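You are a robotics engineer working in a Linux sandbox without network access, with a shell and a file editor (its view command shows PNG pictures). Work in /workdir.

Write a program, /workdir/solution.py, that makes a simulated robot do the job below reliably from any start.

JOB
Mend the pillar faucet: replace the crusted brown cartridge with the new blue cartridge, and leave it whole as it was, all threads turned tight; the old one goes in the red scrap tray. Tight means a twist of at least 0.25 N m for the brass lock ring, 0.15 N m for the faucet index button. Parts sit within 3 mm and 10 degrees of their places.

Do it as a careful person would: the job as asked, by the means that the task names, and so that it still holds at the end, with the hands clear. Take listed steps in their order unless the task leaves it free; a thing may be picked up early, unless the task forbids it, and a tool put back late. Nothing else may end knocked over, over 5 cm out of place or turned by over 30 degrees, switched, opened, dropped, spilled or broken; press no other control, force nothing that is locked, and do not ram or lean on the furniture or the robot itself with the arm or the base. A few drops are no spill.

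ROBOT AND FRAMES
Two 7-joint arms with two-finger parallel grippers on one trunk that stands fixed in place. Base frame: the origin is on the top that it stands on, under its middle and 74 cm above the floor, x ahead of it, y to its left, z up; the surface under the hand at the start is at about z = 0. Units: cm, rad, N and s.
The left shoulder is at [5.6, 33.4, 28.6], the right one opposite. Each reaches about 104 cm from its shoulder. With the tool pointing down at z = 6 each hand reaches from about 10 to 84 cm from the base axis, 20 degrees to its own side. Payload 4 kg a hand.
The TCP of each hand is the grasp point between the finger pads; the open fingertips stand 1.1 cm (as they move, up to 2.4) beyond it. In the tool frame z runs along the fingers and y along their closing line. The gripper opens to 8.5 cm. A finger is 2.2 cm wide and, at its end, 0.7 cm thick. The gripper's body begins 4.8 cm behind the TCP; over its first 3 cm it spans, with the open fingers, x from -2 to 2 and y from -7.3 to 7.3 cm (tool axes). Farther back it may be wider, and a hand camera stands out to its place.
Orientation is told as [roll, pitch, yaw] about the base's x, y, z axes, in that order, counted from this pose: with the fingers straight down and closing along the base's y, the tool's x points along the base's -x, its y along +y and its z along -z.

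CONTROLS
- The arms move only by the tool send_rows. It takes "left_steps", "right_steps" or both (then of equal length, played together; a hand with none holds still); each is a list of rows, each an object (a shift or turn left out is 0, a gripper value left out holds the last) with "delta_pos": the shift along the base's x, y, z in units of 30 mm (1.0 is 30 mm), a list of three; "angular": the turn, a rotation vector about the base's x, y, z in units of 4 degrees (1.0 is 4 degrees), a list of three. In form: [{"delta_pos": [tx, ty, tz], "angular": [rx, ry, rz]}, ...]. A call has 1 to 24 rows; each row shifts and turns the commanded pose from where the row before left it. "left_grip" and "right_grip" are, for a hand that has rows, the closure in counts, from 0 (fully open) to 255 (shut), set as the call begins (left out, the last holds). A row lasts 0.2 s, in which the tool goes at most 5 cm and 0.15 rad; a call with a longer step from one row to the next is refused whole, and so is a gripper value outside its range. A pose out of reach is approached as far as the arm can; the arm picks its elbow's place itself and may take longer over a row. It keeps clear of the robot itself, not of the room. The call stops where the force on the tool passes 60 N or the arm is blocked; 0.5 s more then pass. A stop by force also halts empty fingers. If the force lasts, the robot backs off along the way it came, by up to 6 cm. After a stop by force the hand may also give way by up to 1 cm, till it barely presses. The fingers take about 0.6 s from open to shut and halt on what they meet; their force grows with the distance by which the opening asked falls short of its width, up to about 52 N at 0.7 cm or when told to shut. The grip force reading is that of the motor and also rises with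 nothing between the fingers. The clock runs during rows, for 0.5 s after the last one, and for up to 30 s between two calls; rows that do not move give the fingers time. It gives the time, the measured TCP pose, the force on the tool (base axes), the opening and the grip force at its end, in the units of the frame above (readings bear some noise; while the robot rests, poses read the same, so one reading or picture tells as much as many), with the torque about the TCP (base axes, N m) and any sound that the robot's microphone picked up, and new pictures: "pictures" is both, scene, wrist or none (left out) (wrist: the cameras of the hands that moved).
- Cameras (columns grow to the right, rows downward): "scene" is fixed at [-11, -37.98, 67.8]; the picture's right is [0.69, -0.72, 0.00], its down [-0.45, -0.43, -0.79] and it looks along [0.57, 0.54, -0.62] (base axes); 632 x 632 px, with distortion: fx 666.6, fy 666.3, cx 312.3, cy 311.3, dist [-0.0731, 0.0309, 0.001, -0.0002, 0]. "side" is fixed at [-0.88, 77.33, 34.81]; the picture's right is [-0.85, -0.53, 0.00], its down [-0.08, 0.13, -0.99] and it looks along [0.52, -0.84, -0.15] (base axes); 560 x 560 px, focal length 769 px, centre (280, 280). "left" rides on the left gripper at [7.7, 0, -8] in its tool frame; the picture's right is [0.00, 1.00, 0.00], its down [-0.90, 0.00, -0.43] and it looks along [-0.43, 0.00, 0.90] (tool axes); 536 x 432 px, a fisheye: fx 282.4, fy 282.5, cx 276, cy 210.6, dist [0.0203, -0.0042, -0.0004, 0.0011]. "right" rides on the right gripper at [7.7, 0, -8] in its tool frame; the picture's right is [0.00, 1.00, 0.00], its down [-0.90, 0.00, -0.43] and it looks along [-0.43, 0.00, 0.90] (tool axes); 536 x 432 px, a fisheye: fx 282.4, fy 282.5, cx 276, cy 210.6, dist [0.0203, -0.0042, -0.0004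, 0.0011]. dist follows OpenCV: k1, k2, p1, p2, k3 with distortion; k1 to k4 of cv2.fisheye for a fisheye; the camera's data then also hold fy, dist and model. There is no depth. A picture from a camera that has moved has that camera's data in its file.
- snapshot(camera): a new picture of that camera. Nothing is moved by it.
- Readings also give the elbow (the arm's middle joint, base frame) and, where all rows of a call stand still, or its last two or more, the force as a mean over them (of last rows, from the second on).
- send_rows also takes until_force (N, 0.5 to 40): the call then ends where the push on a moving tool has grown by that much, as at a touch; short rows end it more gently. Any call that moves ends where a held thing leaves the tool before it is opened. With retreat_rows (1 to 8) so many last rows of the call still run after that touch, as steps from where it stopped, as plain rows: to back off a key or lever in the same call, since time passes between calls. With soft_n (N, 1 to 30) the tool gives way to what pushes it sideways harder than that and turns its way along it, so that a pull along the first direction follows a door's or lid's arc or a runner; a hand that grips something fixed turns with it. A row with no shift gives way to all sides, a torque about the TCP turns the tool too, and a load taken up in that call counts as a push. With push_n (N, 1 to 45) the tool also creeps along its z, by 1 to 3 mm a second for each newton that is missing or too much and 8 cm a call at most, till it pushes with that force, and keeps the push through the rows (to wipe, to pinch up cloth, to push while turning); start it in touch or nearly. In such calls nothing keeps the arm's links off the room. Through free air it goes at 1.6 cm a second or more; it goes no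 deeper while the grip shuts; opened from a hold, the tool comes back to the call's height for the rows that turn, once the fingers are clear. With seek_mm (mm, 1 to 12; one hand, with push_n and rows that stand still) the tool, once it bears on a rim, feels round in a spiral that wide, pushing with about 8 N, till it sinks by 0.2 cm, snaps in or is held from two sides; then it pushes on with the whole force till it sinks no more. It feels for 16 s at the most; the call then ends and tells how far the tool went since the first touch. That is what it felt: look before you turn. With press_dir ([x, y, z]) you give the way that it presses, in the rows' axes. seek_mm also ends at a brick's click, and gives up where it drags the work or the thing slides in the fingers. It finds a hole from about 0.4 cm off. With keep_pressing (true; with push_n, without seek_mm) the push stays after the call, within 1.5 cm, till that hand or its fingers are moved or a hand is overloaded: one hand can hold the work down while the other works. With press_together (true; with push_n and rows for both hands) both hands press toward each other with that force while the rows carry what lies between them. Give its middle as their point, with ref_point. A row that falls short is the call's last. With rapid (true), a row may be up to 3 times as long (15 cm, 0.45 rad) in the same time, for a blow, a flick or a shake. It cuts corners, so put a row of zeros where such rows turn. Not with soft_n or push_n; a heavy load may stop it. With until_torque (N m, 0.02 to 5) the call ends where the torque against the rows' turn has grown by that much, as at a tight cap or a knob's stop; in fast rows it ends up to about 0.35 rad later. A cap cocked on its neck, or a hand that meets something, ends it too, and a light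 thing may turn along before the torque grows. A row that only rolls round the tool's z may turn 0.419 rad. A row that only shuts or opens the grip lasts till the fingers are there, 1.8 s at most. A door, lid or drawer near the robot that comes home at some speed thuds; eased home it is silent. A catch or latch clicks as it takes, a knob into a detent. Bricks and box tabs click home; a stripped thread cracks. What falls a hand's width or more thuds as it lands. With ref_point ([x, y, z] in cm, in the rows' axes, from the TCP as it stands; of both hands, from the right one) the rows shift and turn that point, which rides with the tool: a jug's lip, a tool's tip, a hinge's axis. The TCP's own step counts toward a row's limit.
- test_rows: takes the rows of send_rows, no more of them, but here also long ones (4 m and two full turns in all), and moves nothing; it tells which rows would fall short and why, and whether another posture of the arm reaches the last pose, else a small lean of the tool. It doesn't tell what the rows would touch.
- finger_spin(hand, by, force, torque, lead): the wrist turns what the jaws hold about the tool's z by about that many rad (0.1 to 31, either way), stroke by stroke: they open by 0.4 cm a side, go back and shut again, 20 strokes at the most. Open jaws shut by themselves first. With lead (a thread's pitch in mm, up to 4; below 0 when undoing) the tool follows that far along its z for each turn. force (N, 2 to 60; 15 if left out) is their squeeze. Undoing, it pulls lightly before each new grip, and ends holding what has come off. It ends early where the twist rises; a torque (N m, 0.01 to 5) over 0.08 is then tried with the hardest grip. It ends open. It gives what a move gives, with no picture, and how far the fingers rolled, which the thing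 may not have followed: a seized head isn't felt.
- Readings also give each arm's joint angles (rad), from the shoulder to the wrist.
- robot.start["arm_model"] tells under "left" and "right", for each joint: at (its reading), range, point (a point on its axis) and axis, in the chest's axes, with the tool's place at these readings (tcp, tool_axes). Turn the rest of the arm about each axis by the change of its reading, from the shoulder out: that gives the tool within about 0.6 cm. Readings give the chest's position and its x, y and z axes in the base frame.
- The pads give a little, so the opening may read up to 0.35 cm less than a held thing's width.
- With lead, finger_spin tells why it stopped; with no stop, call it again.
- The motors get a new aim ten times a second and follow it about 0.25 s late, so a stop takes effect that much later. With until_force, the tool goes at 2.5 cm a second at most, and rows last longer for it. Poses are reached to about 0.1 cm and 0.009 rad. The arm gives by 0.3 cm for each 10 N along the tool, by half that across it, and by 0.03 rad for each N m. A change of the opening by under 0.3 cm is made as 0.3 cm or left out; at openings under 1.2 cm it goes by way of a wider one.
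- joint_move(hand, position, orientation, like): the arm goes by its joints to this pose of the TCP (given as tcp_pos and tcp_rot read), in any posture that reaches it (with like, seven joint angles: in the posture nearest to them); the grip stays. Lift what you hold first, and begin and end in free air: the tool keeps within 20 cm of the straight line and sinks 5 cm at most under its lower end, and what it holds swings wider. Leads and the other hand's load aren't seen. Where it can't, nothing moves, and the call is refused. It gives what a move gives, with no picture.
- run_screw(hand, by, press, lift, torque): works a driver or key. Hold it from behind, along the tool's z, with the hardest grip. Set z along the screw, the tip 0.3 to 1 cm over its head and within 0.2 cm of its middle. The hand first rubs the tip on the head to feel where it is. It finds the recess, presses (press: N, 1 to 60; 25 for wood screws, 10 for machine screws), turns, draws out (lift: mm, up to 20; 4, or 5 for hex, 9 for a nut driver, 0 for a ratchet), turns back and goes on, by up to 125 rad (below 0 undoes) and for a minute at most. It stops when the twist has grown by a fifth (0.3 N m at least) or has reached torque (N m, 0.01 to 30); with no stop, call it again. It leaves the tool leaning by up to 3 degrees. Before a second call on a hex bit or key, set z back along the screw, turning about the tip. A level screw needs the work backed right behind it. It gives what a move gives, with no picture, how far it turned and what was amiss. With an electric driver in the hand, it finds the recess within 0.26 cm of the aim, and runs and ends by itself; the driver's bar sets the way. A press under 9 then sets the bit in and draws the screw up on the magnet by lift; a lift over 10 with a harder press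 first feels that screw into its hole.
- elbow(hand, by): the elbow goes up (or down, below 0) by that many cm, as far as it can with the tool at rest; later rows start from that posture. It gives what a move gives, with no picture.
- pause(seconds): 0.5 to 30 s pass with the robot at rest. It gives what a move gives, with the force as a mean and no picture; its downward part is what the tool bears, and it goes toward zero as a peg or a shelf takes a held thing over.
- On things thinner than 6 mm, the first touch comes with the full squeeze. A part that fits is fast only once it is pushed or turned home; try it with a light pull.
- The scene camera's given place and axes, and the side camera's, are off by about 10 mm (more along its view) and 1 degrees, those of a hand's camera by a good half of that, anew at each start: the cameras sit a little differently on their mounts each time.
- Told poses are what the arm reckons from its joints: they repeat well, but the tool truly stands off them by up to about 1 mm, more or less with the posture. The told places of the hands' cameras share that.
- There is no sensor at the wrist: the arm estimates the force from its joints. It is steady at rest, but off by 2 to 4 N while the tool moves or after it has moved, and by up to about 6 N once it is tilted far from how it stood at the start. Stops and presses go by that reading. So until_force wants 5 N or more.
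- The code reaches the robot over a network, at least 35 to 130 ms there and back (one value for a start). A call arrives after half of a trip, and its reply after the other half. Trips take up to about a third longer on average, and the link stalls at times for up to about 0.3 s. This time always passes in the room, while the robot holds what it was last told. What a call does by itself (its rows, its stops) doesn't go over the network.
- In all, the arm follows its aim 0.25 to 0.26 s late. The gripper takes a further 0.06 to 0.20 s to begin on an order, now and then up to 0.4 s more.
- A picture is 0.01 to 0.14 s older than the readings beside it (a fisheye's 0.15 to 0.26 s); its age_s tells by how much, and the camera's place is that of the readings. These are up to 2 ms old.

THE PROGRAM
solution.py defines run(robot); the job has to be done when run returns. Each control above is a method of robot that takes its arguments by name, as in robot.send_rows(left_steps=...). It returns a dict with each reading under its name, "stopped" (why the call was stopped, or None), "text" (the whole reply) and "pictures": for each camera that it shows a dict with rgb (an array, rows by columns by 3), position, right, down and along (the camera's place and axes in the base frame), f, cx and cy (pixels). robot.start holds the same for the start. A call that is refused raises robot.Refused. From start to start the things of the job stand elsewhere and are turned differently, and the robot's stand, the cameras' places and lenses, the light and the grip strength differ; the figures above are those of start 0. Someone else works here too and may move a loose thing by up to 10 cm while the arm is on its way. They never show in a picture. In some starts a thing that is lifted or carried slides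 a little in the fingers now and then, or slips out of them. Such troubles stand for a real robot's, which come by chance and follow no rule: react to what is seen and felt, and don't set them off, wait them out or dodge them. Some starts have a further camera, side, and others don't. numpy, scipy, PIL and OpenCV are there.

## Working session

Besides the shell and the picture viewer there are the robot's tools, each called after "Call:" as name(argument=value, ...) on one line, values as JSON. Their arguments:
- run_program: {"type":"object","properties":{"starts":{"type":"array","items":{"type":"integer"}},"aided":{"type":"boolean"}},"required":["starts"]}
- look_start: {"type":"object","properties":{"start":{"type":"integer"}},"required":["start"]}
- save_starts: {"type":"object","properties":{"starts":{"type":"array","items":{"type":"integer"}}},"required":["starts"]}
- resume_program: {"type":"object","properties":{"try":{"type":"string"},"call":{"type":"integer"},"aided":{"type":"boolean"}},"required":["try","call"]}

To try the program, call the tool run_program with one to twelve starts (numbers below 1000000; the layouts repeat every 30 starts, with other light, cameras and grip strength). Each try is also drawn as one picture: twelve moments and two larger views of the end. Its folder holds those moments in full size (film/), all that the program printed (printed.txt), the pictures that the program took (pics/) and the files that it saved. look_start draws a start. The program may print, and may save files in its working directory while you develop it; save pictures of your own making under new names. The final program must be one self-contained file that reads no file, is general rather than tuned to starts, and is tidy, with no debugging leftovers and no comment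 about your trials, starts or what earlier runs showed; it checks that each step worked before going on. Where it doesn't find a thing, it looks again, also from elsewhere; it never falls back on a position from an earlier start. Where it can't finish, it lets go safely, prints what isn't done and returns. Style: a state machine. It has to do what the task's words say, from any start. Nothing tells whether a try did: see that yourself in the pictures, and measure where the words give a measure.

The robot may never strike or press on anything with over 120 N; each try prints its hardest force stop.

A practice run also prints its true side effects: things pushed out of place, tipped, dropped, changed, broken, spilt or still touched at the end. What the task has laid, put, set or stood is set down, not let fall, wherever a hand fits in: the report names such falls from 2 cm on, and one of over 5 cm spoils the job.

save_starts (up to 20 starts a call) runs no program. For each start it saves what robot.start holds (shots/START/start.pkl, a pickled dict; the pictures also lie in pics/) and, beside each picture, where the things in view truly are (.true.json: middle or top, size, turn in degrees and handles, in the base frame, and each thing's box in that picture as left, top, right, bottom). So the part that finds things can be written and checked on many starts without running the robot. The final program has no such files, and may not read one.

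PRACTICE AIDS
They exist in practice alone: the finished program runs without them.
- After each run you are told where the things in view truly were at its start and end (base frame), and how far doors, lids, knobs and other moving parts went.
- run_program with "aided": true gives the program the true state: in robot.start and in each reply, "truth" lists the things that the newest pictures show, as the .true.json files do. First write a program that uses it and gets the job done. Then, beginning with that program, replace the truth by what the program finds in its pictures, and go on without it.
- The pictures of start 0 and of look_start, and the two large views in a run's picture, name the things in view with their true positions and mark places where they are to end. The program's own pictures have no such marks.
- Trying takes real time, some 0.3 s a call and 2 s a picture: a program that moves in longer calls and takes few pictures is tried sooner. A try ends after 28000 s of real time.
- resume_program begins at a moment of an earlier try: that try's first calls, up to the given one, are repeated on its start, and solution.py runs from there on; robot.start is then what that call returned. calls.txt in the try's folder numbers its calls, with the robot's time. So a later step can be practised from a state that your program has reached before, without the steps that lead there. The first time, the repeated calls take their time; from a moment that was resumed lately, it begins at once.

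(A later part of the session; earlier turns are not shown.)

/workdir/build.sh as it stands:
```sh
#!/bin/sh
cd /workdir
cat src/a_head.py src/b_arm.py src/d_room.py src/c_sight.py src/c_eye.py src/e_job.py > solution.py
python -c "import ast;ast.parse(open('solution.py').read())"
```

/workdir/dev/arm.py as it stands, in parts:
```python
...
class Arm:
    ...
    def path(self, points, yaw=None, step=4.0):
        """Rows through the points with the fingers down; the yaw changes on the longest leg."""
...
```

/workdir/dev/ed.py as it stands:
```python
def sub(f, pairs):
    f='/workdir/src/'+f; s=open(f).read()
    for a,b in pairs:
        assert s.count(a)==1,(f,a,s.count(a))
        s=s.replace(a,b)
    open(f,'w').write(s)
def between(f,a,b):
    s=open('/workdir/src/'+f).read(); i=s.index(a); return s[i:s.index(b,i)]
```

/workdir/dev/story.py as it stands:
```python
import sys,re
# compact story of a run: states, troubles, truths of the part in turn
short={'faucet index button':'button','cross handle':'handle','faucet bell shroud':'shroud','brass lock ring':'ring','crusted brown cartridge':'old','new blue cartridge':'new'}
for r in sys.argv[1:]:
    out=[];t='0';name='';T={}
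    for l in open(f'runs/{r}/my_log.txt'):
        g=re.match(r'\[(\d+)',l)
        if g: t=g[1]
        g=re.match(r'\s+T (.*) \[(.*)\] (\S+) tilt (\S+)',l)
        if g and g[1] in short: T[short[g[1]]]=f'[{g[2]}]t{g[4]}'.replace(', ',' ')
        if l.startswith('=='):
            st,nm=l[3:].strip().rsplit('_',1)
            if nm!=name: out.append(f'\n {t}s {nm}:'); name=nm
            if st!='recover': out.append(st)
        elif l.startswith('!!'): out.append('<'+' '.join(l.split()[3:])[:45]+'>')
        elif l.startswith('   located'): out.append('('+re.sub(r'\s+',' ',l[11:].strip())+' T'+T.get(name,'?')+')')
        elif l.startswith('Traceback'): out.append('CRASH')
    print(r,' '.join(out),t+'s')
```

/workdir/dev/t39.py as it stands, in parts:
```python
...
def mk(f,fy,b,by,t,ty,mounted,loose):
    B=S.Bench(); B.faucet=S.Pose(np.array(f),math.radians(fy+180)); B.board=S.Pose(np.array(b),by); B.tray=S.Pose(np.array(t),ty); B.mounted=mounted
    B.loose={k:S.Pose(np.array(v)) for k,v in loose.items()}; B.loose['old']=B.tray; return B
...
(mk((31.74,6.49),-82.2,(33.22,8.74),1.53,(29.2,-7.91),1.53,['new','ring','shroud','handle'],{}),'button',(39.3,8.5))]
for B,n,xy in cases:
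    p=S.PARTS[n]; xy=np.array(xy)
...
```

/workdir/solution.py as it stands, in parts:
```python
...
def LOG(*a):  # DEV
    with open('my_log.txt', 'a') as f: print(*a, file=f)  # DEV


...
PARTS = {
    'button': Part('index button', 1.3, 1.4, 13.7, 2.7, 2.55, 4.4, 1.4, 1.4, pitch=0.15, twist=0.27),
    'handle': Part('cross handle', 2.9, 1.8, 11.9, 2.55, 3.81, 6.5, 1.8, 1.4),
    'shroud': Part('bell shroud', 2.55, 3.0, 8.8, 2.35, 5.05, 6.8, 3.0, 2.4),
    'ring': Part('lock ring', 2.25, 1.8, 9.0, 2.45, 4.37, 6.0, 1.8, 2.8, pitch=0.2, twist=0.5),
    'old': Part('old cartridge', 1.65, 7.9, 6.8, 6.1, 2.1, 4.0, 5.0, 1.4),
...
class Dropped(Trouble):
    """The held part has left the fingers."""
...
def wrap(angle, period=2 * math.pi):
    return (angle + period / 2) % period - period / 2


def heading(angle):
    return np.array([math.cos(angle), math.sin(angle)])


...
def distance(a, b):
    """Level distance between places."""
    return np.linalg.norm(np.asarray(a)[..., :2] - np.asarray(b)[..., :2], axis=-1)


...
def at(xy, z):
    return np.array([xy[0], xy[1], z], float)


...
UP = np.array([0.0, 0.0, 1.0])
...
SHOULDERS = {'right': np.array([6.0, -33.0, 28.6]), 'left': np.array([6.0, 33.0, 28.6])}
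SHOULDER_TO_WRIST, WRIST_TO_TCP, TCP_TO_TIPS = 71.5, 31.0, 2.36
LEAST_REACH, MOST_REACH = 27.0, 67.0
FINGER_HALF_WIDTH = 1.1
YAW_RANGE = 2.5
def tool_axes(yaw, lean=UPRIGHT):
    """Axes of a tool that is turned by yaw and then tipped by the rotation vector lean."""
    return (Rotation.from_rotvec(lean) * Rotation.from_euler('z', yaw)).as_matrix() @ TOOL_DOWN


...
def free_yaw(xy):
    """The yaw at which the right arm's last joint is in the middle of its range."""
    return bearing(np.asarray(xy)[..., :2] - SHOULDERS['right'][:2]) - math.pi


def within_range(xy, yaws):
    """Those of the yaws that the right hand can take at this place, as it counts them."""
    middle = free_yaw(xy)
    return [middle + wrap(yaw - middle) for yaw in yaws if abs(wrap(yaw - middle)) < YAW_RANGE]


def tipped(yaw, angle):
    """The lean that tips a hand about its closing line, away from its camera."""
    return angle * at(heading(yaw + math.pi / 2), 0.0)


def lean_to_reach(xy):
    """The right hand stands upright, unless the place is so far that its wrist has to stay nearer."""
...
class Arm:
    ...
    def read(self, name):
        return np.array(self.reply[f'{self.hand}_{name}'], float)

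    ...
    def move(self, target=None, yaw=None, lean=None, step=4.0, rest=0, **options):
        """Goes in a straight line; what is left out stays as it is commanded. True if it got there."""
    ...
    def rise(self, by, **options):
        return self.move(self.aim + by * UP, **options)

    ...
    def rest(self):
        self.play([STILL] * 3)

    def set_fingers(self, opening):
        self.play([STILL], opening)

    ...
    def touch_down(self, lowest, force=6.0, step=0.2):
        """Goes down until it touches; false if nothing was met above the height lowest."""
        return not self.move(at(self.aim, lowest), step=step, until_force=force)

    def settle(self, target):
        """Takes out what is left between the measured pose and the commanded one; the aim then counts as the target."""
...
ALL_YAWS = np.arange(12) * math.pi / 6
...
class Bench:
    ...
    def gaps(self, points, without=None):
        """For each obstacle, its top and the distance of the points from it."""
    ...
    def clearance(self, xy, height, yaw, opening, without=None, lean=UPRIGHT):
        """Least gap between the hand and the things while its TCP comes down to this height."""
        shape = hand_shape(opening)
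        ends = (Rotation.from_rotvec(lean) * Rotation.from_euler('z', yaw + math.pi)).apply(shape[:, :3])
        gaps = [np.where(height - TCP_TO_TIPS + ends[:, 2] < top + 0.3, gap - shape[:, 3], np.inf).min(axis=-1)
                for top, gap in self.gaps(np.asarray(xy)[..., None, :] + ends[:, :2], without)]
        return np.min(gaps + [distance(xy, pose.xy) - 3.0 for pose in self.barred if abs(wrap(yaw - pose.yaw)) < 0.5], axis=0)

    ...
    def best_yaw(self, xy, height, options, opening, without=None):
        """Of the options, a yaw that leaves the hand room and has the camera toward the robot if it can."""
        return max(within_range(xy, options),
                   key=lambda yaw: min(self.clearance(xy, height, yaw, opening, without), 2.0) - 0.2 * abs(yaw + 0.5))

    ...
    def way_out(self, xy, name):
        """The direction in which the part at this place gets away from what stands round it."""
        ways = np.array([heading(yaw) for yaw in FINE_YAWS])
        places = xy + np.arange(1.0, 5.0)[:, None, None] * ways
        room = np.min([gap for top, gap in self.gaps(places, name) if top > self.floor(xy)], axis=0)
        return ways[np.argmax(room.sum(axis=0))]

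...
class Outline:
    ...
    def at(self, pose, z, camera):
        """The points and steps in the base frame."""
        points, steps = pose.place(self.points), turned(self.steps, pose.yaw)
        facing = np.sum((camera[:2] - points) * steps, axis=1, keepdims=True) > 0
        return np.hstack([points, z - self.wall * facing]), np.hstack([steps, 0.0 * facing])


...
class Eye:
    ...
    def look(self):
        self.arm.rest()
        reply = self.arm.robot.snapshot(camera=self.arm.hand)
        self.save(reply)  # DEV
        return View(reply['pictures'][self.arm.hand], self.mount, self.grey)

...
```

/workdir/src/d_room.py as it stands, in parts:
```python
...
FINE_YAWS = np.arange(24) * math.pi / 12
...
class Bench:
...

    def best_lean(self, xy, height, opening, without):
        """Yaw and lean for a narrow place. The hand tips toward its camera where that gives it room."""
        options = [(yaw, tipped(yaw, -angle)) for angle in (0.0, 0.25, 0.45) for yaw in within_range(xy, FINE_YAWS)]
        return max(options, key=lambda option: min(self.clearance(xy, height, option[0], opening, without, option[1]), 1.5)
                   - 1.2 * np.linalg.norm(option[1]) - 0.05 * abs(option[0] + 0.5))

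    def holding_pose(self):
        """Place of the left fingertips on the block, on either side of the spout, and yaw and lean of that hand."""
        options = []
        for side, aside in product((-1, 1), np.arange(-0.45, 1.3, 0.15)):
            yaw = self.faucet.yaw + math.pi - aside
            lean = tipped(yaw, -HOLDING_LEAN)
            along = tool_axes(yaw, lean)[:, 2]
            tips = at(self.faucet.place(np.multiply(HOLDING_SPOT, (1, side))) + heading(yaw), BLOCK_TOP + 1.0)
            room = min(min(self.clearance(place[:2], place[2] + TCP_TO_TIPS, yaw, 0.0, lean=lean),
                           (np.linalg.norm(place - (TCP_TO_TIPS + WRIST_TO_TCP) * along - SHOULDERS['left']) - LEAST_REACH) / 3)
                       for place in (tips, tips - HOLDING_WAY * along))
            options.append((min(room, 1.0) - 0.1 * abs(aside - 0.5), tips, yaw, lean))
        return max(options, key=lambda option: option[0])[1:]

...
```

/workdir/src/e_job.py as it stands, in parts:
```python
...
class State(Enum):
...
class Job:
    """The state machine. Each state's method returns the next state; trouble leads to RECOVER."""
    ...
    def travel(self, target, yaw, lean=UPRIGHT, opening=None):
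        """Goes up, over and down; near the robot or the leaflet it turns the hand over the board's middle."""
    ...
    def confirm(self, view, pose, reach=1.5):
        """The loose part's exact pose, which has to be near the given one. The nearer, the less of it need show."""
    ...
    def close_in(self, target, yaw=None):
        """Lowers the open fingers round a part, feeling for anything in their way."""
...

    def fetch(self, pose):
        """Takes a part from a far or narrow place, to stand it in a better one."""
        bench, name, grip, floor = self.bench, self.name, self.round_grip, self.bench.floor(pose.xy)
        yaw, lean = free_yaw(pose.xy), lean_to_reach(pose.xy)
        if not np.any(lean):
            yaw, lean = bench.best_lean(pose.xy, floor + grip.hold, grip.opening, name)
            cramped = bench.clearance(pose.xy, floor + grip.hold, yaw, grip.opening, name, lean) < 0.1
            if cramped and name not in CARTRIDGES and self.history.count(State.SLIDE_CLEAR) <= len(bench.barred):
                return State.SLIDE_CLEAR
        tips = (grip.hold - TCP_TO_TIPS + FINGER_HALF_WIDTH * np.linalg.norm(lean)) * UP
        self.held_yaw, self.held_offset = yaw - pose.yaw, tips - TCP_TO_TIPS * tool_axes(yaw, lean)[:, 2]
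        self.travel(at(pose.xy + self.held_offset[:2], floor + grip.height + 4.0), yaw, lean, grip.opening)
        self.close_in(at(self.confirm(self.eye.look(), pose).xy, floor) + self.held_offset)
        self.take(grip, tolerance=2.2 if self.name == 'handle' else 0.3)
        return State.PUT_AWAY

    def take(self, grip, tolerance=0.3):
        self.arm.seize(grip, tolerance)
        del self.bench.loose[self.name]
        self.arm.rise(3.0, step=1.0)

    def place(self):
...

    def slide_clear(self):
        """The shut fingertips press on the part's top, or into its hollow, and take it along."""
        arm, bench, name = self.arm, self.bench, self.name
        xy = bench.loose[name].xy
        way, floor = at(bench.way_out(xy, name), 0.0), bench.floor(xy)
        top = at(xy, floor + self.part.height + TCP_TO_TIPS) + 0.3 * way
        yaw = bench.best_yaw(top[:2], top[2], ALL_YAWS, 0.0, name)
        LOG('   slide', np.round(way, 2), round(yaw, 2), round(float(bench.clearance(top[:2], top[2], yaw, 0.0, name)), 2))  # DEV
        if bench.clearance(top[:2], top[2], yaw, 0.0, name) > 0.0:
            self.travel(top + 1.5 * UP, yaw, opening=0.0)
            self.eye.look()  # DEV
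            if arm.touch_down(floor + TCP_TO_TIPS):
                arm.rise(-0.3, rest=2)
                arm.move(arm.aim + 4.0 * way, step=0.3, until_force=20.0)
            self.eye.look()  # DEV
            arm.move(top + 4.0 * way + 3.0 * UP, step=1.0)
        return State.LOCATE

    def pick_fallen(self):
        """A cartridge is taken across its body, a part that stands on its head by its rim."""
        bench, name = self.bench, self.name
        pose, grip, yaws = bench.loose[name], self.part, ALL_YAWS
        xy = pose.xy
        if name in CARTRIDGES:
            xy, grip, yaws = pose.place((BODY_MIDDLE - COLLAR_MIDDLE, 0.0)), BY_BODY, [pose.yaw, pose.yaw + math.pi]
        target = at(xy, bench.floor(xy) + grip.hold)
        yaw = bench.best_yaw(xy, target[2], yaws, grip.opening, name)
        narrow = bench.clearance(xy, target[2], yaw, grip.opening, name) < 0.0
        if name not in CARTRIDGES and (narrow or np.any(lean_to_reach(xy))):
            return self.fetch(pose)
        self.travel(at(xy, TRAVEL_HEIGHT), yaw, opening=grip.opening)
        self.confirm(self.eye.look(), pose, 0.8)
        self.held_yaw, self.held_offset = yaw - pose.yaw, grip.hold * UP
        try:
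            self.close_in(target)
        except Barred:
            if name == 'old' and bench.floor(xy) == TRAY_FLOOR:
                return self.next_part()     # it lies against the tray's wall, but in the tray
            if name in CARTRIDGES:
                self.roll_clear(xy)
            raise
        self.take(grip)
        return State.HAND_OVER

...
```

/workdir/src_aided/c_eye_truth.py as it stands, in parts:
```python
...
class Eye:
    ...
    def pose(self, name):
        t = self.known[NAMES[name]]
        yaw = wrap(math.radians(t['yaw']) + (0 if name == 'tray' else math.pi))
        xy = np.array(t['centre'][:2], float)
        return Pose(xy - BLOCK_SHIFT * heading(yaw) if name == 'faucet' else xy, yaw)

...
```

View /workdir/v/f138.png

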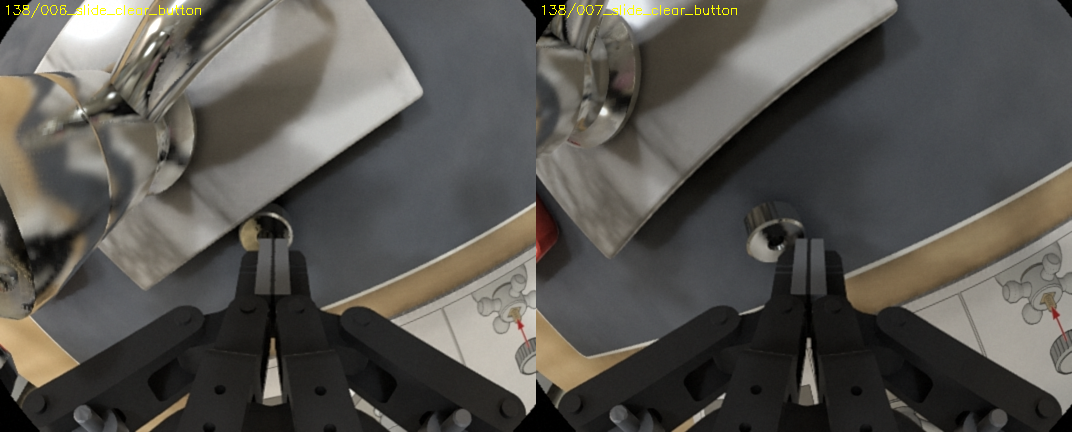

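```bash
cd /workdir && python3 - <<'E'
import sys; sys.path.insert(0,'dev')
from ed import *
old=between('e_job.py','    def slide_clear(self):','    def pick_fallen(self):')
sub('e_job.py',[(old,'''    def slide_clear(self):
        """The shut fingertips press on the part's top, or into its hollow, and take it along."""
        arm, bench, name = self.arm, self.bench, self.name
        xy = bench.loose[name].xy
        way, floor = at(bench.way_out(xy, name), 0.0), bench.floor(xy)
        top = at(xy, floor + self.part.height + TCP_TO_TIPS) + 0.2 * way
        yaw = bench.best_yaw(top[:2], top[2], ALL_YAWS, 0.0, name)
        LOG('   slide', np.round(way, 2), round(yaw, 2), round(float(bench.clearance(top[:2], top[2], yaw, 0.0, name)), 2))  # DEV
        if bench.clearance(top[:2], top[2], yaw, 0.0, name) > 0.0:
            self.travel(top + 1.2 * UP, yaw, opening=0.0)
            arm.settle(top + 1.2 * UP)
            self.eye.look()  # DEV
            if arm.touch_down(floor + TCP_TO_TIPS):
                arm.rise(-0.3, rest=2)
                arm.move(arm.aim + 3.0 * way, step=0.3, until_force=20.0)
            self.eye.look()  # DEV
            arm.move(at(arm.aim, top[2] + 2.0), step=0.5)
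        return State.LOCATE

''')])
E
cat > dev/fault3.py <<'E'


class FaultJob(Job):
    """Leaves each low part in a cramped place, for practice of the recovery."""

    def survey(self):
        state = Job.survey(self)
        self.rng = np.random.default_rng(int(abs(self.bench.faucet.xy[0] * 1e5)))
        self.drops = {'button', 'handle', 'shroud', 'ring'}
        return state

    def take_off(self):
        return State.FINISH if self.name == 'old' else Job.take_off(self)

    def put_away(self):
        if self.name not in self.drops:
            return Job.put_away(self)
        self.drops.discard(self.name)
        b, name, part, arm = self.bench, self.name, self.part, self.arm
        spots = b.board.place(np.stack(np.meshgrid(np.arange(-24, 24, .25), np.arange(-11.5, 11.5, .25)), axis=-1).reshape(-1, 2))
        room = np.min([g for _, g in b.gaps(spots, name)], axis=0) - part.radius
        spots = spots[(room > 0.1) & (room < 0.4) & (distance(spots, SHOULDERS['right']) > LEAST_REACH) & (distance(spots, SHOULDERS['right']) < MOST_REACH)]
        best = lambda z, o: np.max([np.where(np.abs(wrap(y - free_yaw(spots))) < YAW_RANGE, b.clearance(spots, z, y, o, name), -9) for y in ALL_YAWS], axis=0)
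        z = 3.6 + max(part.hold, 2.4)
        score = np.where(best(z, part.width + 0.8) > 0.2, best(0.8 + part.hold, part.opening) + self.rng.uniform(0, 0.4, len(spots)), 9)
        xy = spots[np.argmin(score)]
        LOG('DROP', name, xy, score.min()); print('drop', name, np.round(xy, 1), round(score.min(), 2), 'floor', b.floor(xy))
        self.travel(at(xy, z), b.best_yaw(xy, z, ALL_YAWS, part.width + 0.8, name))
        arm.settle(at(xy, z))
        arm.set_fingers(arm.width + 0.8)
        arm.rest()
        raise Dropped('test drop')


def run(robot):
    try:
        FaultJob(robot).run()
    except Exception as e:
        LOG(traceback.format_exc()); print('CRASH', repr(e))
E
./build.sh; cat dev/fault3.py >> solution.py
```

```text
(no output)
```

Call:
run_program(starts=[121,138,126,133,143,147], aided=true)

```text
start 121: the program ran to its end; ended at 975 s after 610 calls; force stops 0; side effects: none; picture: runs/057_start121/film.png
truly, at the start (base frame, cm): pillar faucet on its stone block middle [27.2, 10.9, 5.4], turned -92.0 degrees; new blue cartridge middle [22.6, 31.0, 4.8], turned 138.0 degrees; cross handle middle [27.2, 8.9, 12.8], turned -92.0 degrees; faucet bell shroud middle [27.2, 8.9, 10.3], turned -92.0 degrees; faucet index button middle [27.2, 8.9, 14.4], turned -92.0 degrees; red scrap tray top [29.5, -5.0, 1.2], turned -87.0 degrees; red scrap tray middle [29.5, -5.0, 2.0], turned -87.0 degrees; left sliding door middle [80.0, 17.0, 29.5], slid to 51.9 (shut 0.0, open 51.9); faucet leaflet middle [61.5, 2.4, 13.3], turned -89.0 degrees; grey work board middle [32.0, 12.1, 0.4], turned -87.0 degrees
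truly, at the end (base frame, cm): pillar faucet on its stone block middle [27.2, 10.9, 5.4], turned -92.0 degrees; new blue cartridge middle [22.6, 31.0, 4.8], turned 138.0 degrees; cross handle middle [40.4, 12.8, 1.7], turned -137.0 degrees; brass lock ring middle [41.2, -1.1, 1.7], turned -82.0 degrees; faucet bell shroud middle [31.9, 25.7, 2.3], turned 177.0 degrees; faucet index button middle [37.3, 5.2, 1.5], turned 124.0 degrees; crusted brown cartridge middle [27.2, 8.9, 10.8], turned -92.0 degrees; red scrap tray top [29.5, -5.1, 1.2], turned -87.0 degrees; grey work board middle [32.0, 12.1, 0.4], turned -87.0 degrees; red scrap tray middle [29.5, -5.1, 2.0], turned -87.0 degrees; faucet leaflet middle [61.5, 2.4, 13.3], turned -89.0 degrees
truly, parts that move: left sliding door slides from 0 (shut) to 519 (open) mm: 519 at the start, 519 to 519 on the way, 519 at the end
drop button [23.   1.1] -1.19 floor 0.8
!! PICK button the hand does not get to its place
drop handle [37.4  9.5] -0.25 floor 0.8
drop shroud [42.8 18. ] -1.35 floor 0.8
drop ring [43.1 17.7] -1.23 floor 0.8

start 138: the program ran to its end; ended at 891 s after 563 calls; force stops 0; side effects: none; picture: runs/057_start138/film.png
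truly, at the start (base frame, cm): pillar faucet on its stone block middle [31.4, 8.3, 5.4], turned -82.0 degrees; new blue cartridge middle [26.5, 31.2, 4.8], turned 10.0 degrees; cross handle middle [31.7, 6.3, 12.8], turned -82.0 degrees; faucet bell shroud middle [31.7, 6.3, 10.3], turned -82.0 degrees; faucet index button middle [31.7, 6.3, 14.4], turned -82.0 degrees; red scrap tray top [28.9, -8.5, 1.2], turned -93.0 degrees; faucet leaflet middle [60.6, 15.1, 13.3], turned -94.0 degrees; red scrap tray middle [28.9, -8.5, 2.0], turned -93.0 degrees; grey work board middle [33.2, 8.4, 0.4], turned -93.0 degrees; left sliding door middle [80.0, 17.0, 29.5], slid to 51.9 (shut 0.0, open 51.9)
truly, at the end (base frame, cm): pillar faucet on its stone block middle [31.5, 8.4, 5.4], turned -81.0 degrees; new blue cartridge middle [26.5, 31.2, 4.8], turned 10.0 degrees; cross handle middle [42.4, 20.8, 1.7], turned -71.0 degrees; brass lock ring middle [40.8, -14.7, 1.7], turned -13.0 degrees; faucet bell shroud middle [34.4, 24.0, 2.3], turned 133.0 degrees; faucet index button middle [42.6, 9.6, 1.5], turned -29.0 degrees; crusted brown cartridge middle [31.8, 6.4, 10.8], turned -81.0 degrees; red scrap tray top [29.0, -8.4, 1.2], turned -93.0 degrees; grey work board middle [33.2, 8.4, 0.4], turned -93.0 degrees; red scrap tray middle [29.0, -8.4, 2.0], turned -93.0 degrees; faucet leaflet middle [60.6, 15.1, 13.3], turned -94.0 degrees
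truly, parts that move: left sliding door slides from 0 (shut) to 519 (open) mm: 519 at the start, 519 to 519 on the way, 519 at the end
drop button [24.9 -0.4] -0.59 floor 0.8
drop handle [44.3 13.8] -0.88 floor 0.8
!! PUT_AWAY handle the part slipped out of the fingers
drop shroud [44.1 13.6] -0.99 floor 0.8
drop ring [44.3 13. ] -0.81 floor 0.8

start 126: the program ran to its end; ended at 644 s after 437 calls; force stops 0; side effects: none; picture: runs/057_start126/film.png
truly, at the start (base frame, cm): pillar faucet on its stone block middle [31.4, 12.3, 5.4], turned -92.0 degrees; new blue cartridge middle [23.6, 29.7, 4.8], turned 70.0 degrees; cross handle middle [31.4, 10.3, 12.8], turned -92.0 degrees; faucet bell shroud middle [31.4, 10.3, 10.3], turned -92.0 degrees; faucet index button middle [31.4, 10.3, 14.4], turned -92.0 degrees; red scrap tray top [30.0, -6.6, 1.2], turned -85.0 degrees; faucet leaflet middle [60.9, 16.6, 13.3], turned -93.0 degrees; red scrap tray middle [30.0, -6.6, 2.0], turned -85.0 degrees; left sliding door middle [80.0, 17.0, 29.5], slid to 51.9 (shut 0.0, open 51.9); grey work board middle [32.0, 10.6, 0.4], turned -85.0 degrees
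truly, at the end (base frame, cm): pillar faucet on its stone block middle [31.5, 12.4, 5.4], turned -92.0 degrees; new blue cartridge middle [23.6, 29.7, 4.8], turned 70.0 degrees; cross handle middle [31.4, 10.4, 12.8], turned -86.0 degrees; faucet bell shroud middle [31.4, 10.4, 10.3], turned -92.0 degrees; faucet index button middle [29.8, 2.4, 1.5], turned 174.0 degrees; crusted brown cartridge middle [31.4, 10.4, 10.7], turned -92.0 degrees; red scrap tray top [30.0, -6.6, 1.2], turned -85.0 degrees; red scrap tray middle [30.0, -6.6, 2.0], turned -85.0 degrees; grey work board middle [32.0, 10.6, 0.4], turned -85.0 degrees; faucet leaflet middle [60.9, 16.6, 13.3], turned -93.0 degrees
truly, parts that move: left sliding door slides from 0 (shut) to 519 (open) mm: 519 at the start, 519 to 519 on the way, 519 at the end
drop button [29.9  2.4] -1.14 floor 0.8
!! SLIDE_CLEAR button stopped in row 4 (right hand): the force
!! PICK button the hand does not get to its place
!! PICK button the hand does not get to its place
!! PICK button the hand does not get to its place
Stopped because the hand does not get to its place. Not done: take off the index button, take off the cross handle, take off the bell shroud, take off the lock ring, take off the old cartridge, fit the new cartridge, fit the lock ring, fit the bell shroud, fit the cross handle, fit the index button.

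start 133: the program ran to its end; ended at 811 s after 510 calls; force stops 0; side effects: none; picture: runs/057_start133/film.png
truly, at the start (base frame, cm): pillar faucet on its stone block middle [18.9, -0.8, 5.4], turned -83.0 degrees; new blue cartridge middle [16.7, 12.0, 4.8], turned 38.0 degrees; cross handle middle [19.1, -2.7, 12.8], turned -83.0 degrees; faucet bell shroud middle [19.1, -2.7, 10.3], turned -83.0 degrees; faucet index button middle [19.1, -2.7, 14.4], turned -83.0 degrees; red scrap tray top [21.0, -17.7, 1.2], turned -87.0 degrees; left sliding door middle [70.0, 2.0, 29.5], slid to 51.9 (shut 0.0, open 51.9); faucet leaflet middle [51.1, -9.3, 13.3], turned -91.0 degrees; red scrap tray middle [21.0, -17.7, 2.0], turned -87.0 degrees; grey work board middle [23.7, -0.6, 0.4], turned -87.0 degrees
truly, at the end (base frame, cm): pillar faucet on its stone block middle [18.9, -1.0, 5.4], turned -85.0 degrees; new blue cartridge middle [16.7, 12.0, 4.8], turned 38.0 degrees; cross handle middle [32.0, -8.7, 1.7], turned 34.0 degrees; brass lock ring middle [26.5, 14.0, 1.7], turned -73.0 degrees; faucet bell shroud middle [30.8, 6.3, 2.3], turned -149.0 degrees; faucet index button middle [30.1, -0.7, 1.5], turned 15.0 degrees; crusted brown cartridge middle [19.0, -2.9, 10.8], turned -85.0 degrees; red scrap tray top [21.0, -17.7, 1.2], turned -87.0 degrees; grey work board middle [23.7, -0.6, 0.4], turned -87.0 degrees; red scrap tray middle [21.0, -17.7, 2.0], turned -87.0 degrees; faucet leaflet middle [51.1, -9.3, 13.3], turned -91.0 degrees
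truly, parts that move: left sliding door slides from 0 (shut) to 519 (open) mm: 519 at the start, 519 to 519 on the way, 519 at the end
drop button [21.4  9.6] -1.14 floor 0.8
drop handle [21.3 11.6] -0.57 floor 0.8
drop shroud [34.8 -3.6] -1.42 floor 0.8
drop ring [35.1 -4. ] -1.07 floor 0.8

start 143: the program ran to its end; ended at 1139 s after 767 calls; force stops 0; side effects: none; picture: runs/057_start143/film.png
truly, at the start (base frame, cm): pillar faucet on its stone block middle [32.3, 7.3, 5.4], turned -89.0 degrees; new blue cartridge middle [21.1, 22.4, 4.8], turned -101.0 degrees; cross handle middle [32.3, 5.3, 12.8], turned -89.0 degrees; faucet bell shroud middle [32.3, 5.3, 10.3], turned -89.0 degrees; faucet index button middle [32.3, 5.3, 14.4], turned -89.0 degrees; red scrap tray top [29.4, -8.5, 1.2], turned -91.0 degrees; red scrap tray middle [29.4, -8.5, 2.0], turned -91.0 degrees; faucet leaflet middle [59.4, 6.1, 13.3], turned -91.0 degrees; grey work board middle [33.2, 8.4, 0.4], turned -91.0 degrees; left sliding door middle [80.0, 17.0, 29.5], slid to 51.9 (shut 0.0, open 51.9)
truly, at the end (base frame, cm): pillar faucet on its stone block middle [32.4, 7.3, 5.4], turned -89.0 degrees; new blue cartridge middle [21.1, 22.5, 4.8], turned -101.0 degrees; cross handle middle [32.4, 22.7, 1.7], turned -105.0 degrees; brass lock ring middle [36.8, 19.5, 1.7], turned -21.0 degrees; faucet bell shroud middle [42.0, 20.7, 2.3], turned -32.0 degrees; faucet index button middle [42.7, -4.0, 1.5], turned -2.0 degrees; crusted brown cartridge middle [32.4, 5.3, 10.8], turned -89.0 degrees; red scrap tray top [29.5, -8.5, 1.2], turned -91.0 degrees; grey work board middle [33.3, 8.4, 0.4], turned -91.0 degrees; faucet leaflet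 middle [59.4, 6.1, 13.3], turned -91.0 degrees; red scrap tray middle [29.5, -8.5, 2.0], turned -91.0 degrees; left sliding door middle [80.0, 17.0, 29.5], slid to 51.9 (shut 0.0, open 51.9)
truly, parts that move: left sliding door slides from 0 (shut) to 519 (open) mm: 519 at the start, 519 to 519 on the way, 519 at the end
drop button [24.8 -0.7] -0.46 floor 0.8
drop handle [44.1 -0.2] -0.92 floor 0.8
drop shroud [43.8 -0.5] -1.18 floor 0.8
drop ring [36.5 19.1] -0.93 floor 0.8
!! PICK ring the fingers do not get round the lock ri
!! PICK ring the fingers do not get round the lock ri
!! PICK ring the fingers do not get round the lock ri
!! PICK ring the fingers do not get round the lock ri
Stopped because the fingers do not get round the lock ring. Not done: take off the lock ring, take off the old cartridge, fit the new cartridge, fit the lock ring, fit the bell shroud, fit the cross handle, fit the index button.

start 147: the program ran to its end; ended at 858 s after 540 calls; force stops 0; side effects: none; picture: runs/057_start147/film.png
truly, at the start (base frame, cm): pillar faucet on its stone block middle [27.3, 6.7, 5.4], turned -95.0 degrees; new blue cartridge middle [24.4, 22.0, 4.8], turned 11.0 degrees; cross handle middle [27.1, 4.7, 12.8], turned -95.0 degrees; faucet bell shroud middle [27.1, 4.7, 10.3], turned -95.0 degrees; faucet index button middle [27.1, 4.7, 14.4], turned -95.0 degrees; red scrap tray top [24.4, -9.1, 1.2], turned -93.0 degrees; red scrap tray middle [24.4, -9.1, 2.0], turned -93.0 degrees; faucet leaflet middle [55.7, 6.4, 13.3], turned -88.0 degrees; grey work board middle [28.8, 7.7, 0.4], turned -93.0 degrees; left sliding door middle [75.0, 12.0, 29.5], slid to 51.9 (shut 0.0, open 51.9)
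truly, at the end (base frame, cm): pillar faucet on its stone block middle [27.3, 6.7, 5.4], turned -95.0 degrees; new blue cartridge middle [24.4, 22.0, 4.8], turned 11.0 degrees; cross handle middle [34.7, 21.0, 1.7], turned -102.0 degrees; brass lock ring middle [37.3, -14.2, 1.7], turned -86.0 degrees; faucet bell shroud middle [37.6, -5.1, 2.3], turned -77.0 degrees; faucet index button middle [38.0, 7.8, 1.5], turned -50.0 degrees; crusted brown cartridge middle [27.1, 4.7, 10.8], turned -95.0 degrees; red scrap tray top [24.4, -9.1, 1.2], turned -93.0 degrees; grey work board middle [28.8, 7.7, 0.4], turned -93.0 degrees; red scrap tray middle [24.4, -9.1, 2.0], turned -93.0 degrees; faucet leaflet middle [55.7, 6.4, 13.3], turned -88.0 degrees
truly, parts that move: left sliding door slides from 0 (shut) to 519 (open) mm: 519 at the start, 519 to 519 on the way, 519 at the end
drop button [18.8 -1.1] -0.54 floor 0.8
!! PICK button the index button is no longer where it w
drop handle [39.7 12. ] -1.01 floor 0.8
drop shroud [29.7 18.2] -1.08 floor 0.8
drop ring [39.9 11.2] -0.88 floor 0.8
```

```bash
cd /workdir && for s in 121 138 126 133 143 147; do python3 dev/story.py 057_start$s | sed 's/survey take_off put_away <test drop>//; s/take_off put_away <test drop>//; s/<the \(hand\|fingers\)[^>]*>/<X>/g; s/(\(fallen \)\?[a-z]* \[[^]]*\] -\?[0-9]* T/(\1/g' | cut -c1-700; done; grep -h "   slide" runs/057_start126/my_log.txt runs/057_start143/my_log.txt
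```

```text
057_start121 
 0s button:  locate ([22.9 1.2 1.5]t0) pick slide_clear locate ([20.6 0.7 1.5]t0) pick <X> locate ([20.6 0.7 1.5]t0) pick slide_clear locate ([18.6 -0.2 1.3]t30) pick pick put_away 
 381s handle:  locate ([37.2 10.0 1.7]t0) pick slide_clear locate ([37.2 9.9 1.7]t0) pick put_away 
 541s shroud:  locate ([42.7 18.1 2.3]t0) pick slide_clear locate ([43.1 18.1 2.3]t0) pick put_away 
 735s ring:  locate ([43.2 17.8 1.7]t0) pick slide_clear locate ([43.2 17.9 1.7]t0) pick put_away 
 968s old: take_off finish 974s
057_start138 
 0s button:  locate ([24.9 -0.5 1.5]t0) pick slide_clear locate ([22.9 0.7 1.5]t0) pick pick put_away 
 262s handle:  locate ([44.3 13.3 1.7]t0) pick slide_clear locate ([44.3 13.3 1.7]t0) pick put_away <the part slipped out of the fingers> locate ([44.7 14.0 1.7]t0) pick put_away 
 465s shroud:  locate ([44.5 13.5 2.3]t0) pick slide_clear locate ([44.2 13.1 2.3]t0) pick put_away 
 657s ring:  locate ([44.4 12.8 1.7]t0) pick slide_clear locate ([44.3 13.0 1.7]t0) pick put_away 
 885s old: take_off finish 891s
057_start126 
 0s button:  locate ([29.8 2.3 1.5]t0) pick slide_clear <stopped in row 4 (right hand): the force on t> locate ([29.8 2.3 1.5]t0) pick slide_clear locate ([29.8 2.3 1.5]t0) pick <X> locate ([29.8 2.3 1.5]t0) pick slide_clear locate ([29.8 2.3 1.5]t0) pick <X> locate ([29.8 2.3 1.5]t0) pick slide_clear locate ([29.8 2.3 1.5]t0) pick <X> locate ([29.8 2.3 1.5]t0) pick slide_clear give_up 644s
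057_start133 
 0s button:  locate ([21.4 9.5 1.5]t0) pick slide_clear locate ([21.7 10.2 1.5]t0) pick put_away 
 239s handle:  locate ([21.4 11.6 1.7]t0) pick slide_clear locate ([21.4 11.6 1.7]t0) pick put_away 
 395s shroud:  locate ([34.8 -3.5 2.3]t0) pick slide_clear locate ([34.8 -3.0 2.3]t0) pick put_away 
 583s ring:  locate ([35.0 -4.1 1.7]t0) pick slide_clear locate ([35.0 -3.1 1.7]t0) pick put_away 
 806s old: take_off finish 811s
057_start143 
 0s button:  locate ([24.7 -0.7 1.5]t0) pick slide_clear locate ([22.7 0.6 1.5]t0) pick pick put_away 
 260s handle:  locate ([44.2 0.1 1.7]t0) pick slide_clear locate ([44.2 0.1 1.7]t0) pick put_away 
 409s shroud:  locate ([43.9 -0.4 2.3]t0) pick slide_clear locate ([43.7 -0.3 2.3]t0) pick put_away 
 593s ring:  locate ([36.5 19.2 1.7]t0) pick slide_clear locate ([36.6 19.2 1.7]t0) pick <X> locate ([36.6 19.2 1.7]t0) pick slide_clear locate ([36.7 19.3 1.7]t0) pick <X> locate ([36.7 19.3 1.7]t0) pick slide_clear locate ([36.8 19.5 1.7]t0) pick <X> locate ([36.8 19.5 1.7]t0) pick slide_clear locate ([36.8 19.5 1.7]t0) pick <X> give_up 1139s
057_start147 
 0s button:  locate ([18.7 -1.1 1.5]t0) pick slide_clear locate ([18.7 -0.9 1.5]t0) pick <the index button is no longer where it was> locate ([18.2 5.5 1.5]t0) pick put_away 
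 285s handle:  locate ([39.6 12.1 1.7]t0) pick slide_clear locate ([39.7 12.0 1.7]t0) pick put_away 
 437s shroud:  locate ([29.7 18.2 2.3]t0) pick slide_clear locate ([29.5 18.2 2.3]t0) pick put_away 
 634s ring:  locate ([39.9 11.3 1.7]t0) pick slide_clear locate ([39.8 11.3 1.7]t0) pick put_away 
 853s old: take_off finish 858s
   slide [-0.87 -0.5   0.  ] -0.52 0.14
   slide [-0.87 -0.5   0.  ] -0.0 0.18
   slide [-0.87 -0.5   0.  ] 0.0 0.2
   slide [-0.87 -0.5   0.  ] 0.0 0.2
   slide [-0.87 -0.5   0.  ] 0.0 0.19
   slide [-0.87  0.5   0.  ] 0.0 0.54
   slide [-0.26  0.97  0.  ] -1.05 1.5
   slide [-0.26  0.97  0.  ] 0.0 2.91
   slide [0.26 0.97 0.  ] -0.52 0.96
   slide [0.26 0.97 0.  ] -1.05 1.04
   slide [0.26 0.97 0.  ] -1.05 1.04
   slide [-0.87 -0.5   0.  ] -1.05 0.98
```

```bash
cd /workdir && for s in 121 133 143 126; do echo "#### $s"; awk '/== slide_clear/{p=1} /== locate/{p=0} p' runs/057_start$s/my_log.txt | grep -v "find \|look\|n=3 d=\[0.0 0.0 0.0\]\|stopped in" | grep "== slide\|   slide\|0.0 0.0 -0.3\]\|n=10 d\| T \|!!" | sed 's/rot=\[[^]]*\] //; s/ Tz.*//' | cut -c1-130; done | head -90
```

```text
#### 121
== slide_clear_button
   slide [-0.97 -0.26  0.  ] 0.0 0.22
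[171.2] r n=3 d=[0.0 0.0 -0.3] w=-0.00 o=None: p=[22.77 1.01 4.59] F=[0.1 -2.4 9.2]
[173.8] r n=10 d=[-2.9 -0.78 0.0] w=-0.00 o=None: p=[20.1 0.51 4.6] F=[3.3 1.0 5.9]
     T faucet index button [20.6, 0.7, 1.5] -89.0 tilt 0
== slide_clear_button
   slide [-0.87 -0.5   0.  ] 0.0 0.88
[290.0] r n=3 d=[0.0 0.0 -0.3] w=0.00 o=None: p=[20.5 0.56 4.57] F=[0.2 -3.2 7.9]
[292.6] r n=10 d=[-2.6 -1.5 0.0] w=0.00 o=None: p=[17.92 -0.77 4.59] F=[0.1 0.7 6.3]
     T faucet index button [19.0, -0.1, 1.5] -90.0 tilt 25
== slide_clear_handle
   slide [0.71 0.71 0.  ] -1.05 2.39
[468.6] r n=3 d=[0.0 0.0 -0.3] w=0.00 o=None: p=[37.4 10.19 5.06] F=[-0.8 -1.6 5.6]
[471.2] r n=10 d=[2.12 2.12 0.0] w=0.00 o=None: p=[39.54 12.21 4.77] F=[-0.8 -3.0 0.7]
     T cross handle [37.2, 9.9, 1.7] -154.0 tilt 0
== slide_clear_shroud
   slide [-0.5   0.87  0.  ] -0.52 2.66
[663.5] r n=3 d=[0.0 0.0 -0.3] w=-0.00 o=None: p=[42.69 18.22 6.21] F=[0.4 -2.1 6.1]
[666.1] r n=10 d=[-1.5 2.6 0.0] w=-0.00 o=None: p=[41.13 21.06 6.44] F=[0.9 -2.2 8.2]
     T faucet bell shroud [42.0, 19.6, 3.6] -79.0 tilt 42
== slide_clear_ring
   slide [-0.5   0.87  0.  ] -0.52 1.5
[888.0] r n=3 d=[0.0 0.0 -0.3] w=-0.00 o=None: p=[43.13 17.93 4.97] F=[-0.4 -3.6 5.4]
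[890.6] r n=10 d=[-1.5 2.6 0.0] w=-0.00 o=None: p=[41.74 20.57 5.12] F=[1.9 -4.4 7.0]
     T brass lock ring [42.9, 18.4, 2.5] -35.0 tilt 24
#### 133
== slide_clear_button
   slide [0.26 0.97 0.  ] -0.0 0.33
[168.8] r n=3 d=[0.0 0.0 -0.3] w=0.00 o=None: p=[21.49 9.69 4.53] F=[-1.7 -0.8 7.0]
[171.4] r n=10 d=[0.78 2.9 0.0] w=0.00 o=None: p=[22.28 12.6 4.28] F=[0.5 0.7 0.1]
     T faucet index button [21.7, 10.2, 1.5] -30.0 tilt 0
== slide_clear_handle
   slide [0.71 0.71 0.  ] 0.0 1.85
[318.7] r n=3 d=[0.0 0.0 -0.3] w=0.00 o=None: p=[21.51 11.71 5.02] F=[-1.7 -0.5 6.0]
[321.3] r n=10 d=[2.12 2.12 0.0] w=0.00 o=None: p=[23.55 13.76 4.7] F=[-0.2 0.8 -0.7]
== slide_clear_shroud
   slide [0. 1. 0.] -0.52 2.54
[510.9] r n=3 d=[0.0 0.0 -0.3] w=0.00 o=None: p=[34.87 -3.37 6.17] F=[-2.0 -1.4 6.0]
[513.6] r n=10 d=[0.0 3.0 0.0] w=-0.00 o=None: p=[35.24 -0.23 6.51] F=[2.5 -2.9 13.4]
     T faucet bell shroud [35.0, -2.3, 3.1] -68.0 tilt 23
== slide_clear_ring
   slide [0. 1. 0.] -0.52 1.19
[726.1] r n=3 d=[0.0 0.0 -0.3] w=-0.00 o=None: p=[34.93 -3.89 4.91] F=[-2.7 -1.4 6.5]
[728.7] r n=10 d=[0.0 3.0 0.0] w=-0.00 o=None: p=[35.05 -0.85 5.02] F=[-0.8 -2.1 9.1]
     T brass lock ring [35.1, -3.0, 2.0] -41.0 tilt 9
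#### 143
== slide_clear_button
   slide [-0.87  0.5   0.  ] 0.0 0.54
[168.4] r n=3 d=[0.0 0.0 -0.3] w=0.00 o=None: p=[24.53 -0.64 4.58] F=[-1.9 -2.0 7.5]
[170.9] r n=10 d=[-2.6 1.5 0.0] w=0.00 o=None: p=[22.25 0.87 4.58] F=[4.2 -2.4 7.6]
     T faucet index button [22.7, 0.6, 1.5] -34.0 tilt 0
== slide_clear_handle
   slide [-0.26  0.97  0.  ] -1.05 1.5
[337.4] r n=3 d=[0.0 0.0 -0.3] w=0.00 o=None: p=[44.25 0.18 5.04] F=[-1.8 -0.9 7.3]
[339.9] r n=10 d=[-0.78 2.9 0.0] w=0.00 o=None: p=[43.38 3.13 4.68] F=[-1.8 -0.6 -0.2]
== slide_clear_shroud
   slide [-0.26  0.97  0.  ] 0.0 2.91
[524.0] r n=3 d=[0.0 0.0 -0.3] w=0.00 o=None: p=[43.89 -0.23 6.17] F=[-3.0 -2.8 5.4]
[526.5] r n=10 d=[-0.78 2.9 0.0] w=0.00 o=None: p=[43.4 2.81 6.52] F=[2.2 0.9 9.4]
     T faucet bell shroud [43.9, 0.9, 3.4] -76.0 tilt 33
== slide_clear_ring
   slide [0.26 0.97 0.  ] -0.52 0.96
[736.6] r n=3 d=[0.0 0.0 -0.3] w=0.00 o=None: p=[36.53 19.39 4.93] F=[-2.9 -2.8 4.5]
[739.1] r n=10 d=[0.78 2.9 0.0] w=0.00 o=None: p=[37.47 22.41 4.91] F=[-0.3 -0.1 4.9]
     T brass lock ring [36.8, 20.3, 2.8] -26.0 tilt 38
== slide_clear_ring
   slide [0.26 0.97 0.  ] -1.05 1.04
[844.9] r n=3 d=[0.0 0.0 -0.3] w=-0.00 o=None: p=[36.65 19.38 4.92] F=[-2.4 -2.5 4.7]
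[847.4] r n=10 d=[0.78 2.9 0.0] w=0.00 o=None: p=[37.52 22.5 5.06] F=[-0.5 -0.7 5.2]
     T brass lock ring [36.8, 20.0, 2.7] -23.0 tilt 32
== slide_clear_ring
   slide [0.26 0.97 0.  ] -1.05 1.04
[962.0] r n=3 d=[0.0 0.0 -0.3] w=-0.00 o=None: p=[36.73 19.48 4.94] F=[-0.1 -1.5 4.5]
[964.5] r n=10 d=[0.78 2.9 0.0] w=-0.00 o=None: p=[37.62 22.41 5.09] F=[-0.6 -2.2 6.2]
     T brass lock ring [36.9, 20.0, 2.5] -22.0 tilt 24
== slide_clear_ring
   slide [-0.87 -0.5   0.  ] -1.05 0.98
[1071.0] r n=3 d=[0.0 0.0 -0.3] w=0.00 o=None: p=[36.64 19.44 4.94] F=[-0.8 -2.6 7.0]
[1073.6] r n=10 d=[-2.6 -1.5 0.0] w=0.00 o=None: p=[34.02 18.01 5.01] F=[-1.0 -1.5 5.4]
     T brass lock ring [35.8, 19.0, 2.8] -29.0 tilt 39
#### 126
== slide_clear_button
   slide [-0.87 -0.5   0.  ] -0.52 0.14
     T cross handle [31.4, 10.4, 12.8] -92.0 tilt 2
== slide_clear_button
   slide [-0.87 -0.5   0.  ] -0.0 0.18
     T cross handle [31.4, 10.3, 12.8] -86.0 tilt 0
[263.7] r n=3 d=[0.0 0.0 -0.3] w=0.00 o=None: p=[29.7 2.36 5.42] F=[-0.3 -1.9 6.6]
[266.2] r n=10 d=[-2.6 -1.5 0.0] w=0.00 o=None: p=[27.08 0.75 5.22] F=[1.1 0.2 0.7]
```

```bash
cd /workdir && cp -r src dev/src_057_slide && cp dev/src_053/* src/ && python3 - <<'E'
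import sys; sys.path.insert(0,'dev')
from ed import *
old=between('d_room.py','    def best_lean(self','    def holding_pose(self):')
sub('d_room.py',[(old,'''    def narrow_grip(self, xy, height, opening, without):
        """Shift, yaw and lean of the hand in a narrow place. Where that gives it room,
        it takes the part nearer the edge of its pads, or tips toward its camera."""
        def score(option):
            shift, yaw, lean = option
            return (min(self.clearance(xy + shift, height, yaw, opening, without, lean), 1.5)
                    - 0.5 * np.linalg.norm(shift) - 1.2 * np.linalg.norm(lean) - 0.05 * abs(yaw + 0.5))
        options = product((-0.6, 0.0, 0.6), within_range(xy, FINE_YAWS), (0.0, 0.25, 0.45))
        return max(((along * heading(yaw), yaw, tipped(yaw, -angle)) for along, yaw, angle in options), key=score)

''')])
old=between('e_job.py','    def fetch(self, pose):','    def take(self, grip')
print(old)
sub('e_job.py',[(old,'''    def fetch(self, pose):
        """Takes a part from a far or narrow place, to stand it in a better one."""
        grip, floor = self.round_grip, self.bench.floor(pose.xy)
        opening = 2 * grip.radius + 0.7
        shift, yaw, lean = np.zeros(2), free_yaw(pose.xy), lean_to_reach(pose.xy)
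        if not np.any(lean):
            shift, yaw, lean = self.bench.narrow_grip(pose.xy, floor + grip.hold, opening, self.name)
            LOG('   narrow', np.round(shift, 1), round(yaw, 2), np.linalg.norm(lean), round(float(self.bench.clearance(pose.xy + shift, floor + grip.hold, yaw, opening, self.name, lean)), 2))  # DEV
        tips = (grip.hold - TCP_TO_TIPS + FINGER_HALF_WIDTH * np.linalg.norm(lean)) * UP
        self.held_yaw, self.held_offset = yaw - pose.yaw, tips - TCP_TO_TIPS * tool_axes(yaw, lean)[:, 2]
        self.travel(at(pose.xy + shift + self.held_offset[:2], floor + grip.height + 4.0), yaw, lean, opening)
        self.close_in(at(self.confirm(self.eye.look(), pose).xy + shift, floor) + self.held_offset)
        self.take(grip, tolerance=2.2 if self.name == 'handle' else 0.3)
        return State.PUT_AWAY

''')])
E
./build.sh; grep -n best_lean solution.py; cat >> dev/t39.py <<'E'
E
python3 - <<'E'
import re
s=open('/workdir/dev/t39.py').read()
s=s[:s.index('for B,n,xy in cases:')]+'''
cases+=[(mk((31.4,10.3),-92,(32,10.6),math.radians(95),(30,-6.6),math.radians(95),['handle','shroud','ring','old'],{}),'button',(29.8,2.3)),
(mk((32.3,5.3),-89,(33.2,8.4),math.radians(89),(29.4,-8.5),math.radians(89),['old'],{'handle':(32.4,22.7),'shroud':(42,20.7)}),'ring',(36.5,19.2))]
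import time
for B,n,xy in cases:
    p=S.PARTS[n]; xy=np.array(xy); o=2*p.radius+0.7
    print(n,xy,[(round(t,1),round(float(g),1)) for t,g in B.gaps(xy,n) if g<8])
    t=time.time(); s,y,l=B.narrow_grip(xy,0.8+p.hold,o,n); print(' best',s,y,np.linalg.norm(l),B.clearance(xy+s,0.8+p.hold,y,o,n,l),time.time()-t)
'''
open('/workdir/dev/t39.py','w').write(s)
E
python3 dev/t39.py
```

```text
    def fetch(self, pose):
        """Takes a part from a far or narrow place, to stand it in a better one."""
        grip, floor = self.round_grip, self.bench.floor(pose.xy)
        yaw, lean = free_yaw(pose.xy), lean_to_reach(pose.xy)
        if not np.any(lean):
            yaw, lean = self.bench.best_lean(pose.xy, floor + grip.hold, grip.opening, self.name)
        tips = (grip.hold - TCP_TO_TIPS + FINGER_HALF_WIDTH * np.linalg.norm(lean)) * UP
        self.held_yaw, self.held_offset = yaw - pose.yaw, tips - TCP_TO_TIPS * tool_axes(yaw, lean)[:, 2]
        self.travel(at(pose.xy + self.held_offset[:2], floor + grip.height + 4.0), yaw, lean, grip.opening)
        self.close_in(at(self.confirm(self.eye.look(), pose).xy, floor) + self.held_offset)
        self.take(grip, tolerance=2.2 if self.name == 'handle' else 0.3)
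        return State.PUT_AWAY


ring [35.74  3.54] [(10.0, 7.1), (2.8, 2.4), (3.2, 3.0)]
 best [0.5795555  0.15529143] -2.879793265790643 0.0 0.12821489301804556 0.03519082069396973
ring [35.5  2.5] [(10.0, 7.5), (2.8, 2.2), (3.2, 2.0), (9.1, 7.8)]
 best [-0.  0.] -3.4033920413889422 0.0 -0.23033260358875118 0.03485918045043945
button [39.3  8.5] [(14.7, 7.1), (10.8, 5.6), (11.8, 5.3), (13.7, 4.9), (10.0, 5.0), (7.5, 6.6), (2.8, 1.6)]
 best [0.5795555  0.15529143] -2.879793265790643 0.0 0.5929812574595328 0.038162946701049805
button [29.8  2.3] [(13.7, 5.3), (11.8, 5.6), (10.8, 5.9), (14.7, 7.5), (10.0, 5.4), (2.8, 1.6), (3.2, 3.9), (9.1, 7.3)]
 best [ 0.3        -0.51961524] -1.047197551196597 0.0 -0.29595820241680215 0.03705716133117676
ring [36.5 19.2] [(7.5, 5.0), (2.8, 3.3), (2.6, 2.5), (3.8, 3.2)]
 best [-0.42426407  0.42426407] -0.7853981633974478 0.25 0.13593253975965602 0.049208641052246094
```

```bash
cd /workdir && ./build.sh; cat dev/fault3.py >> solution.py
```

```text
(no output)
```

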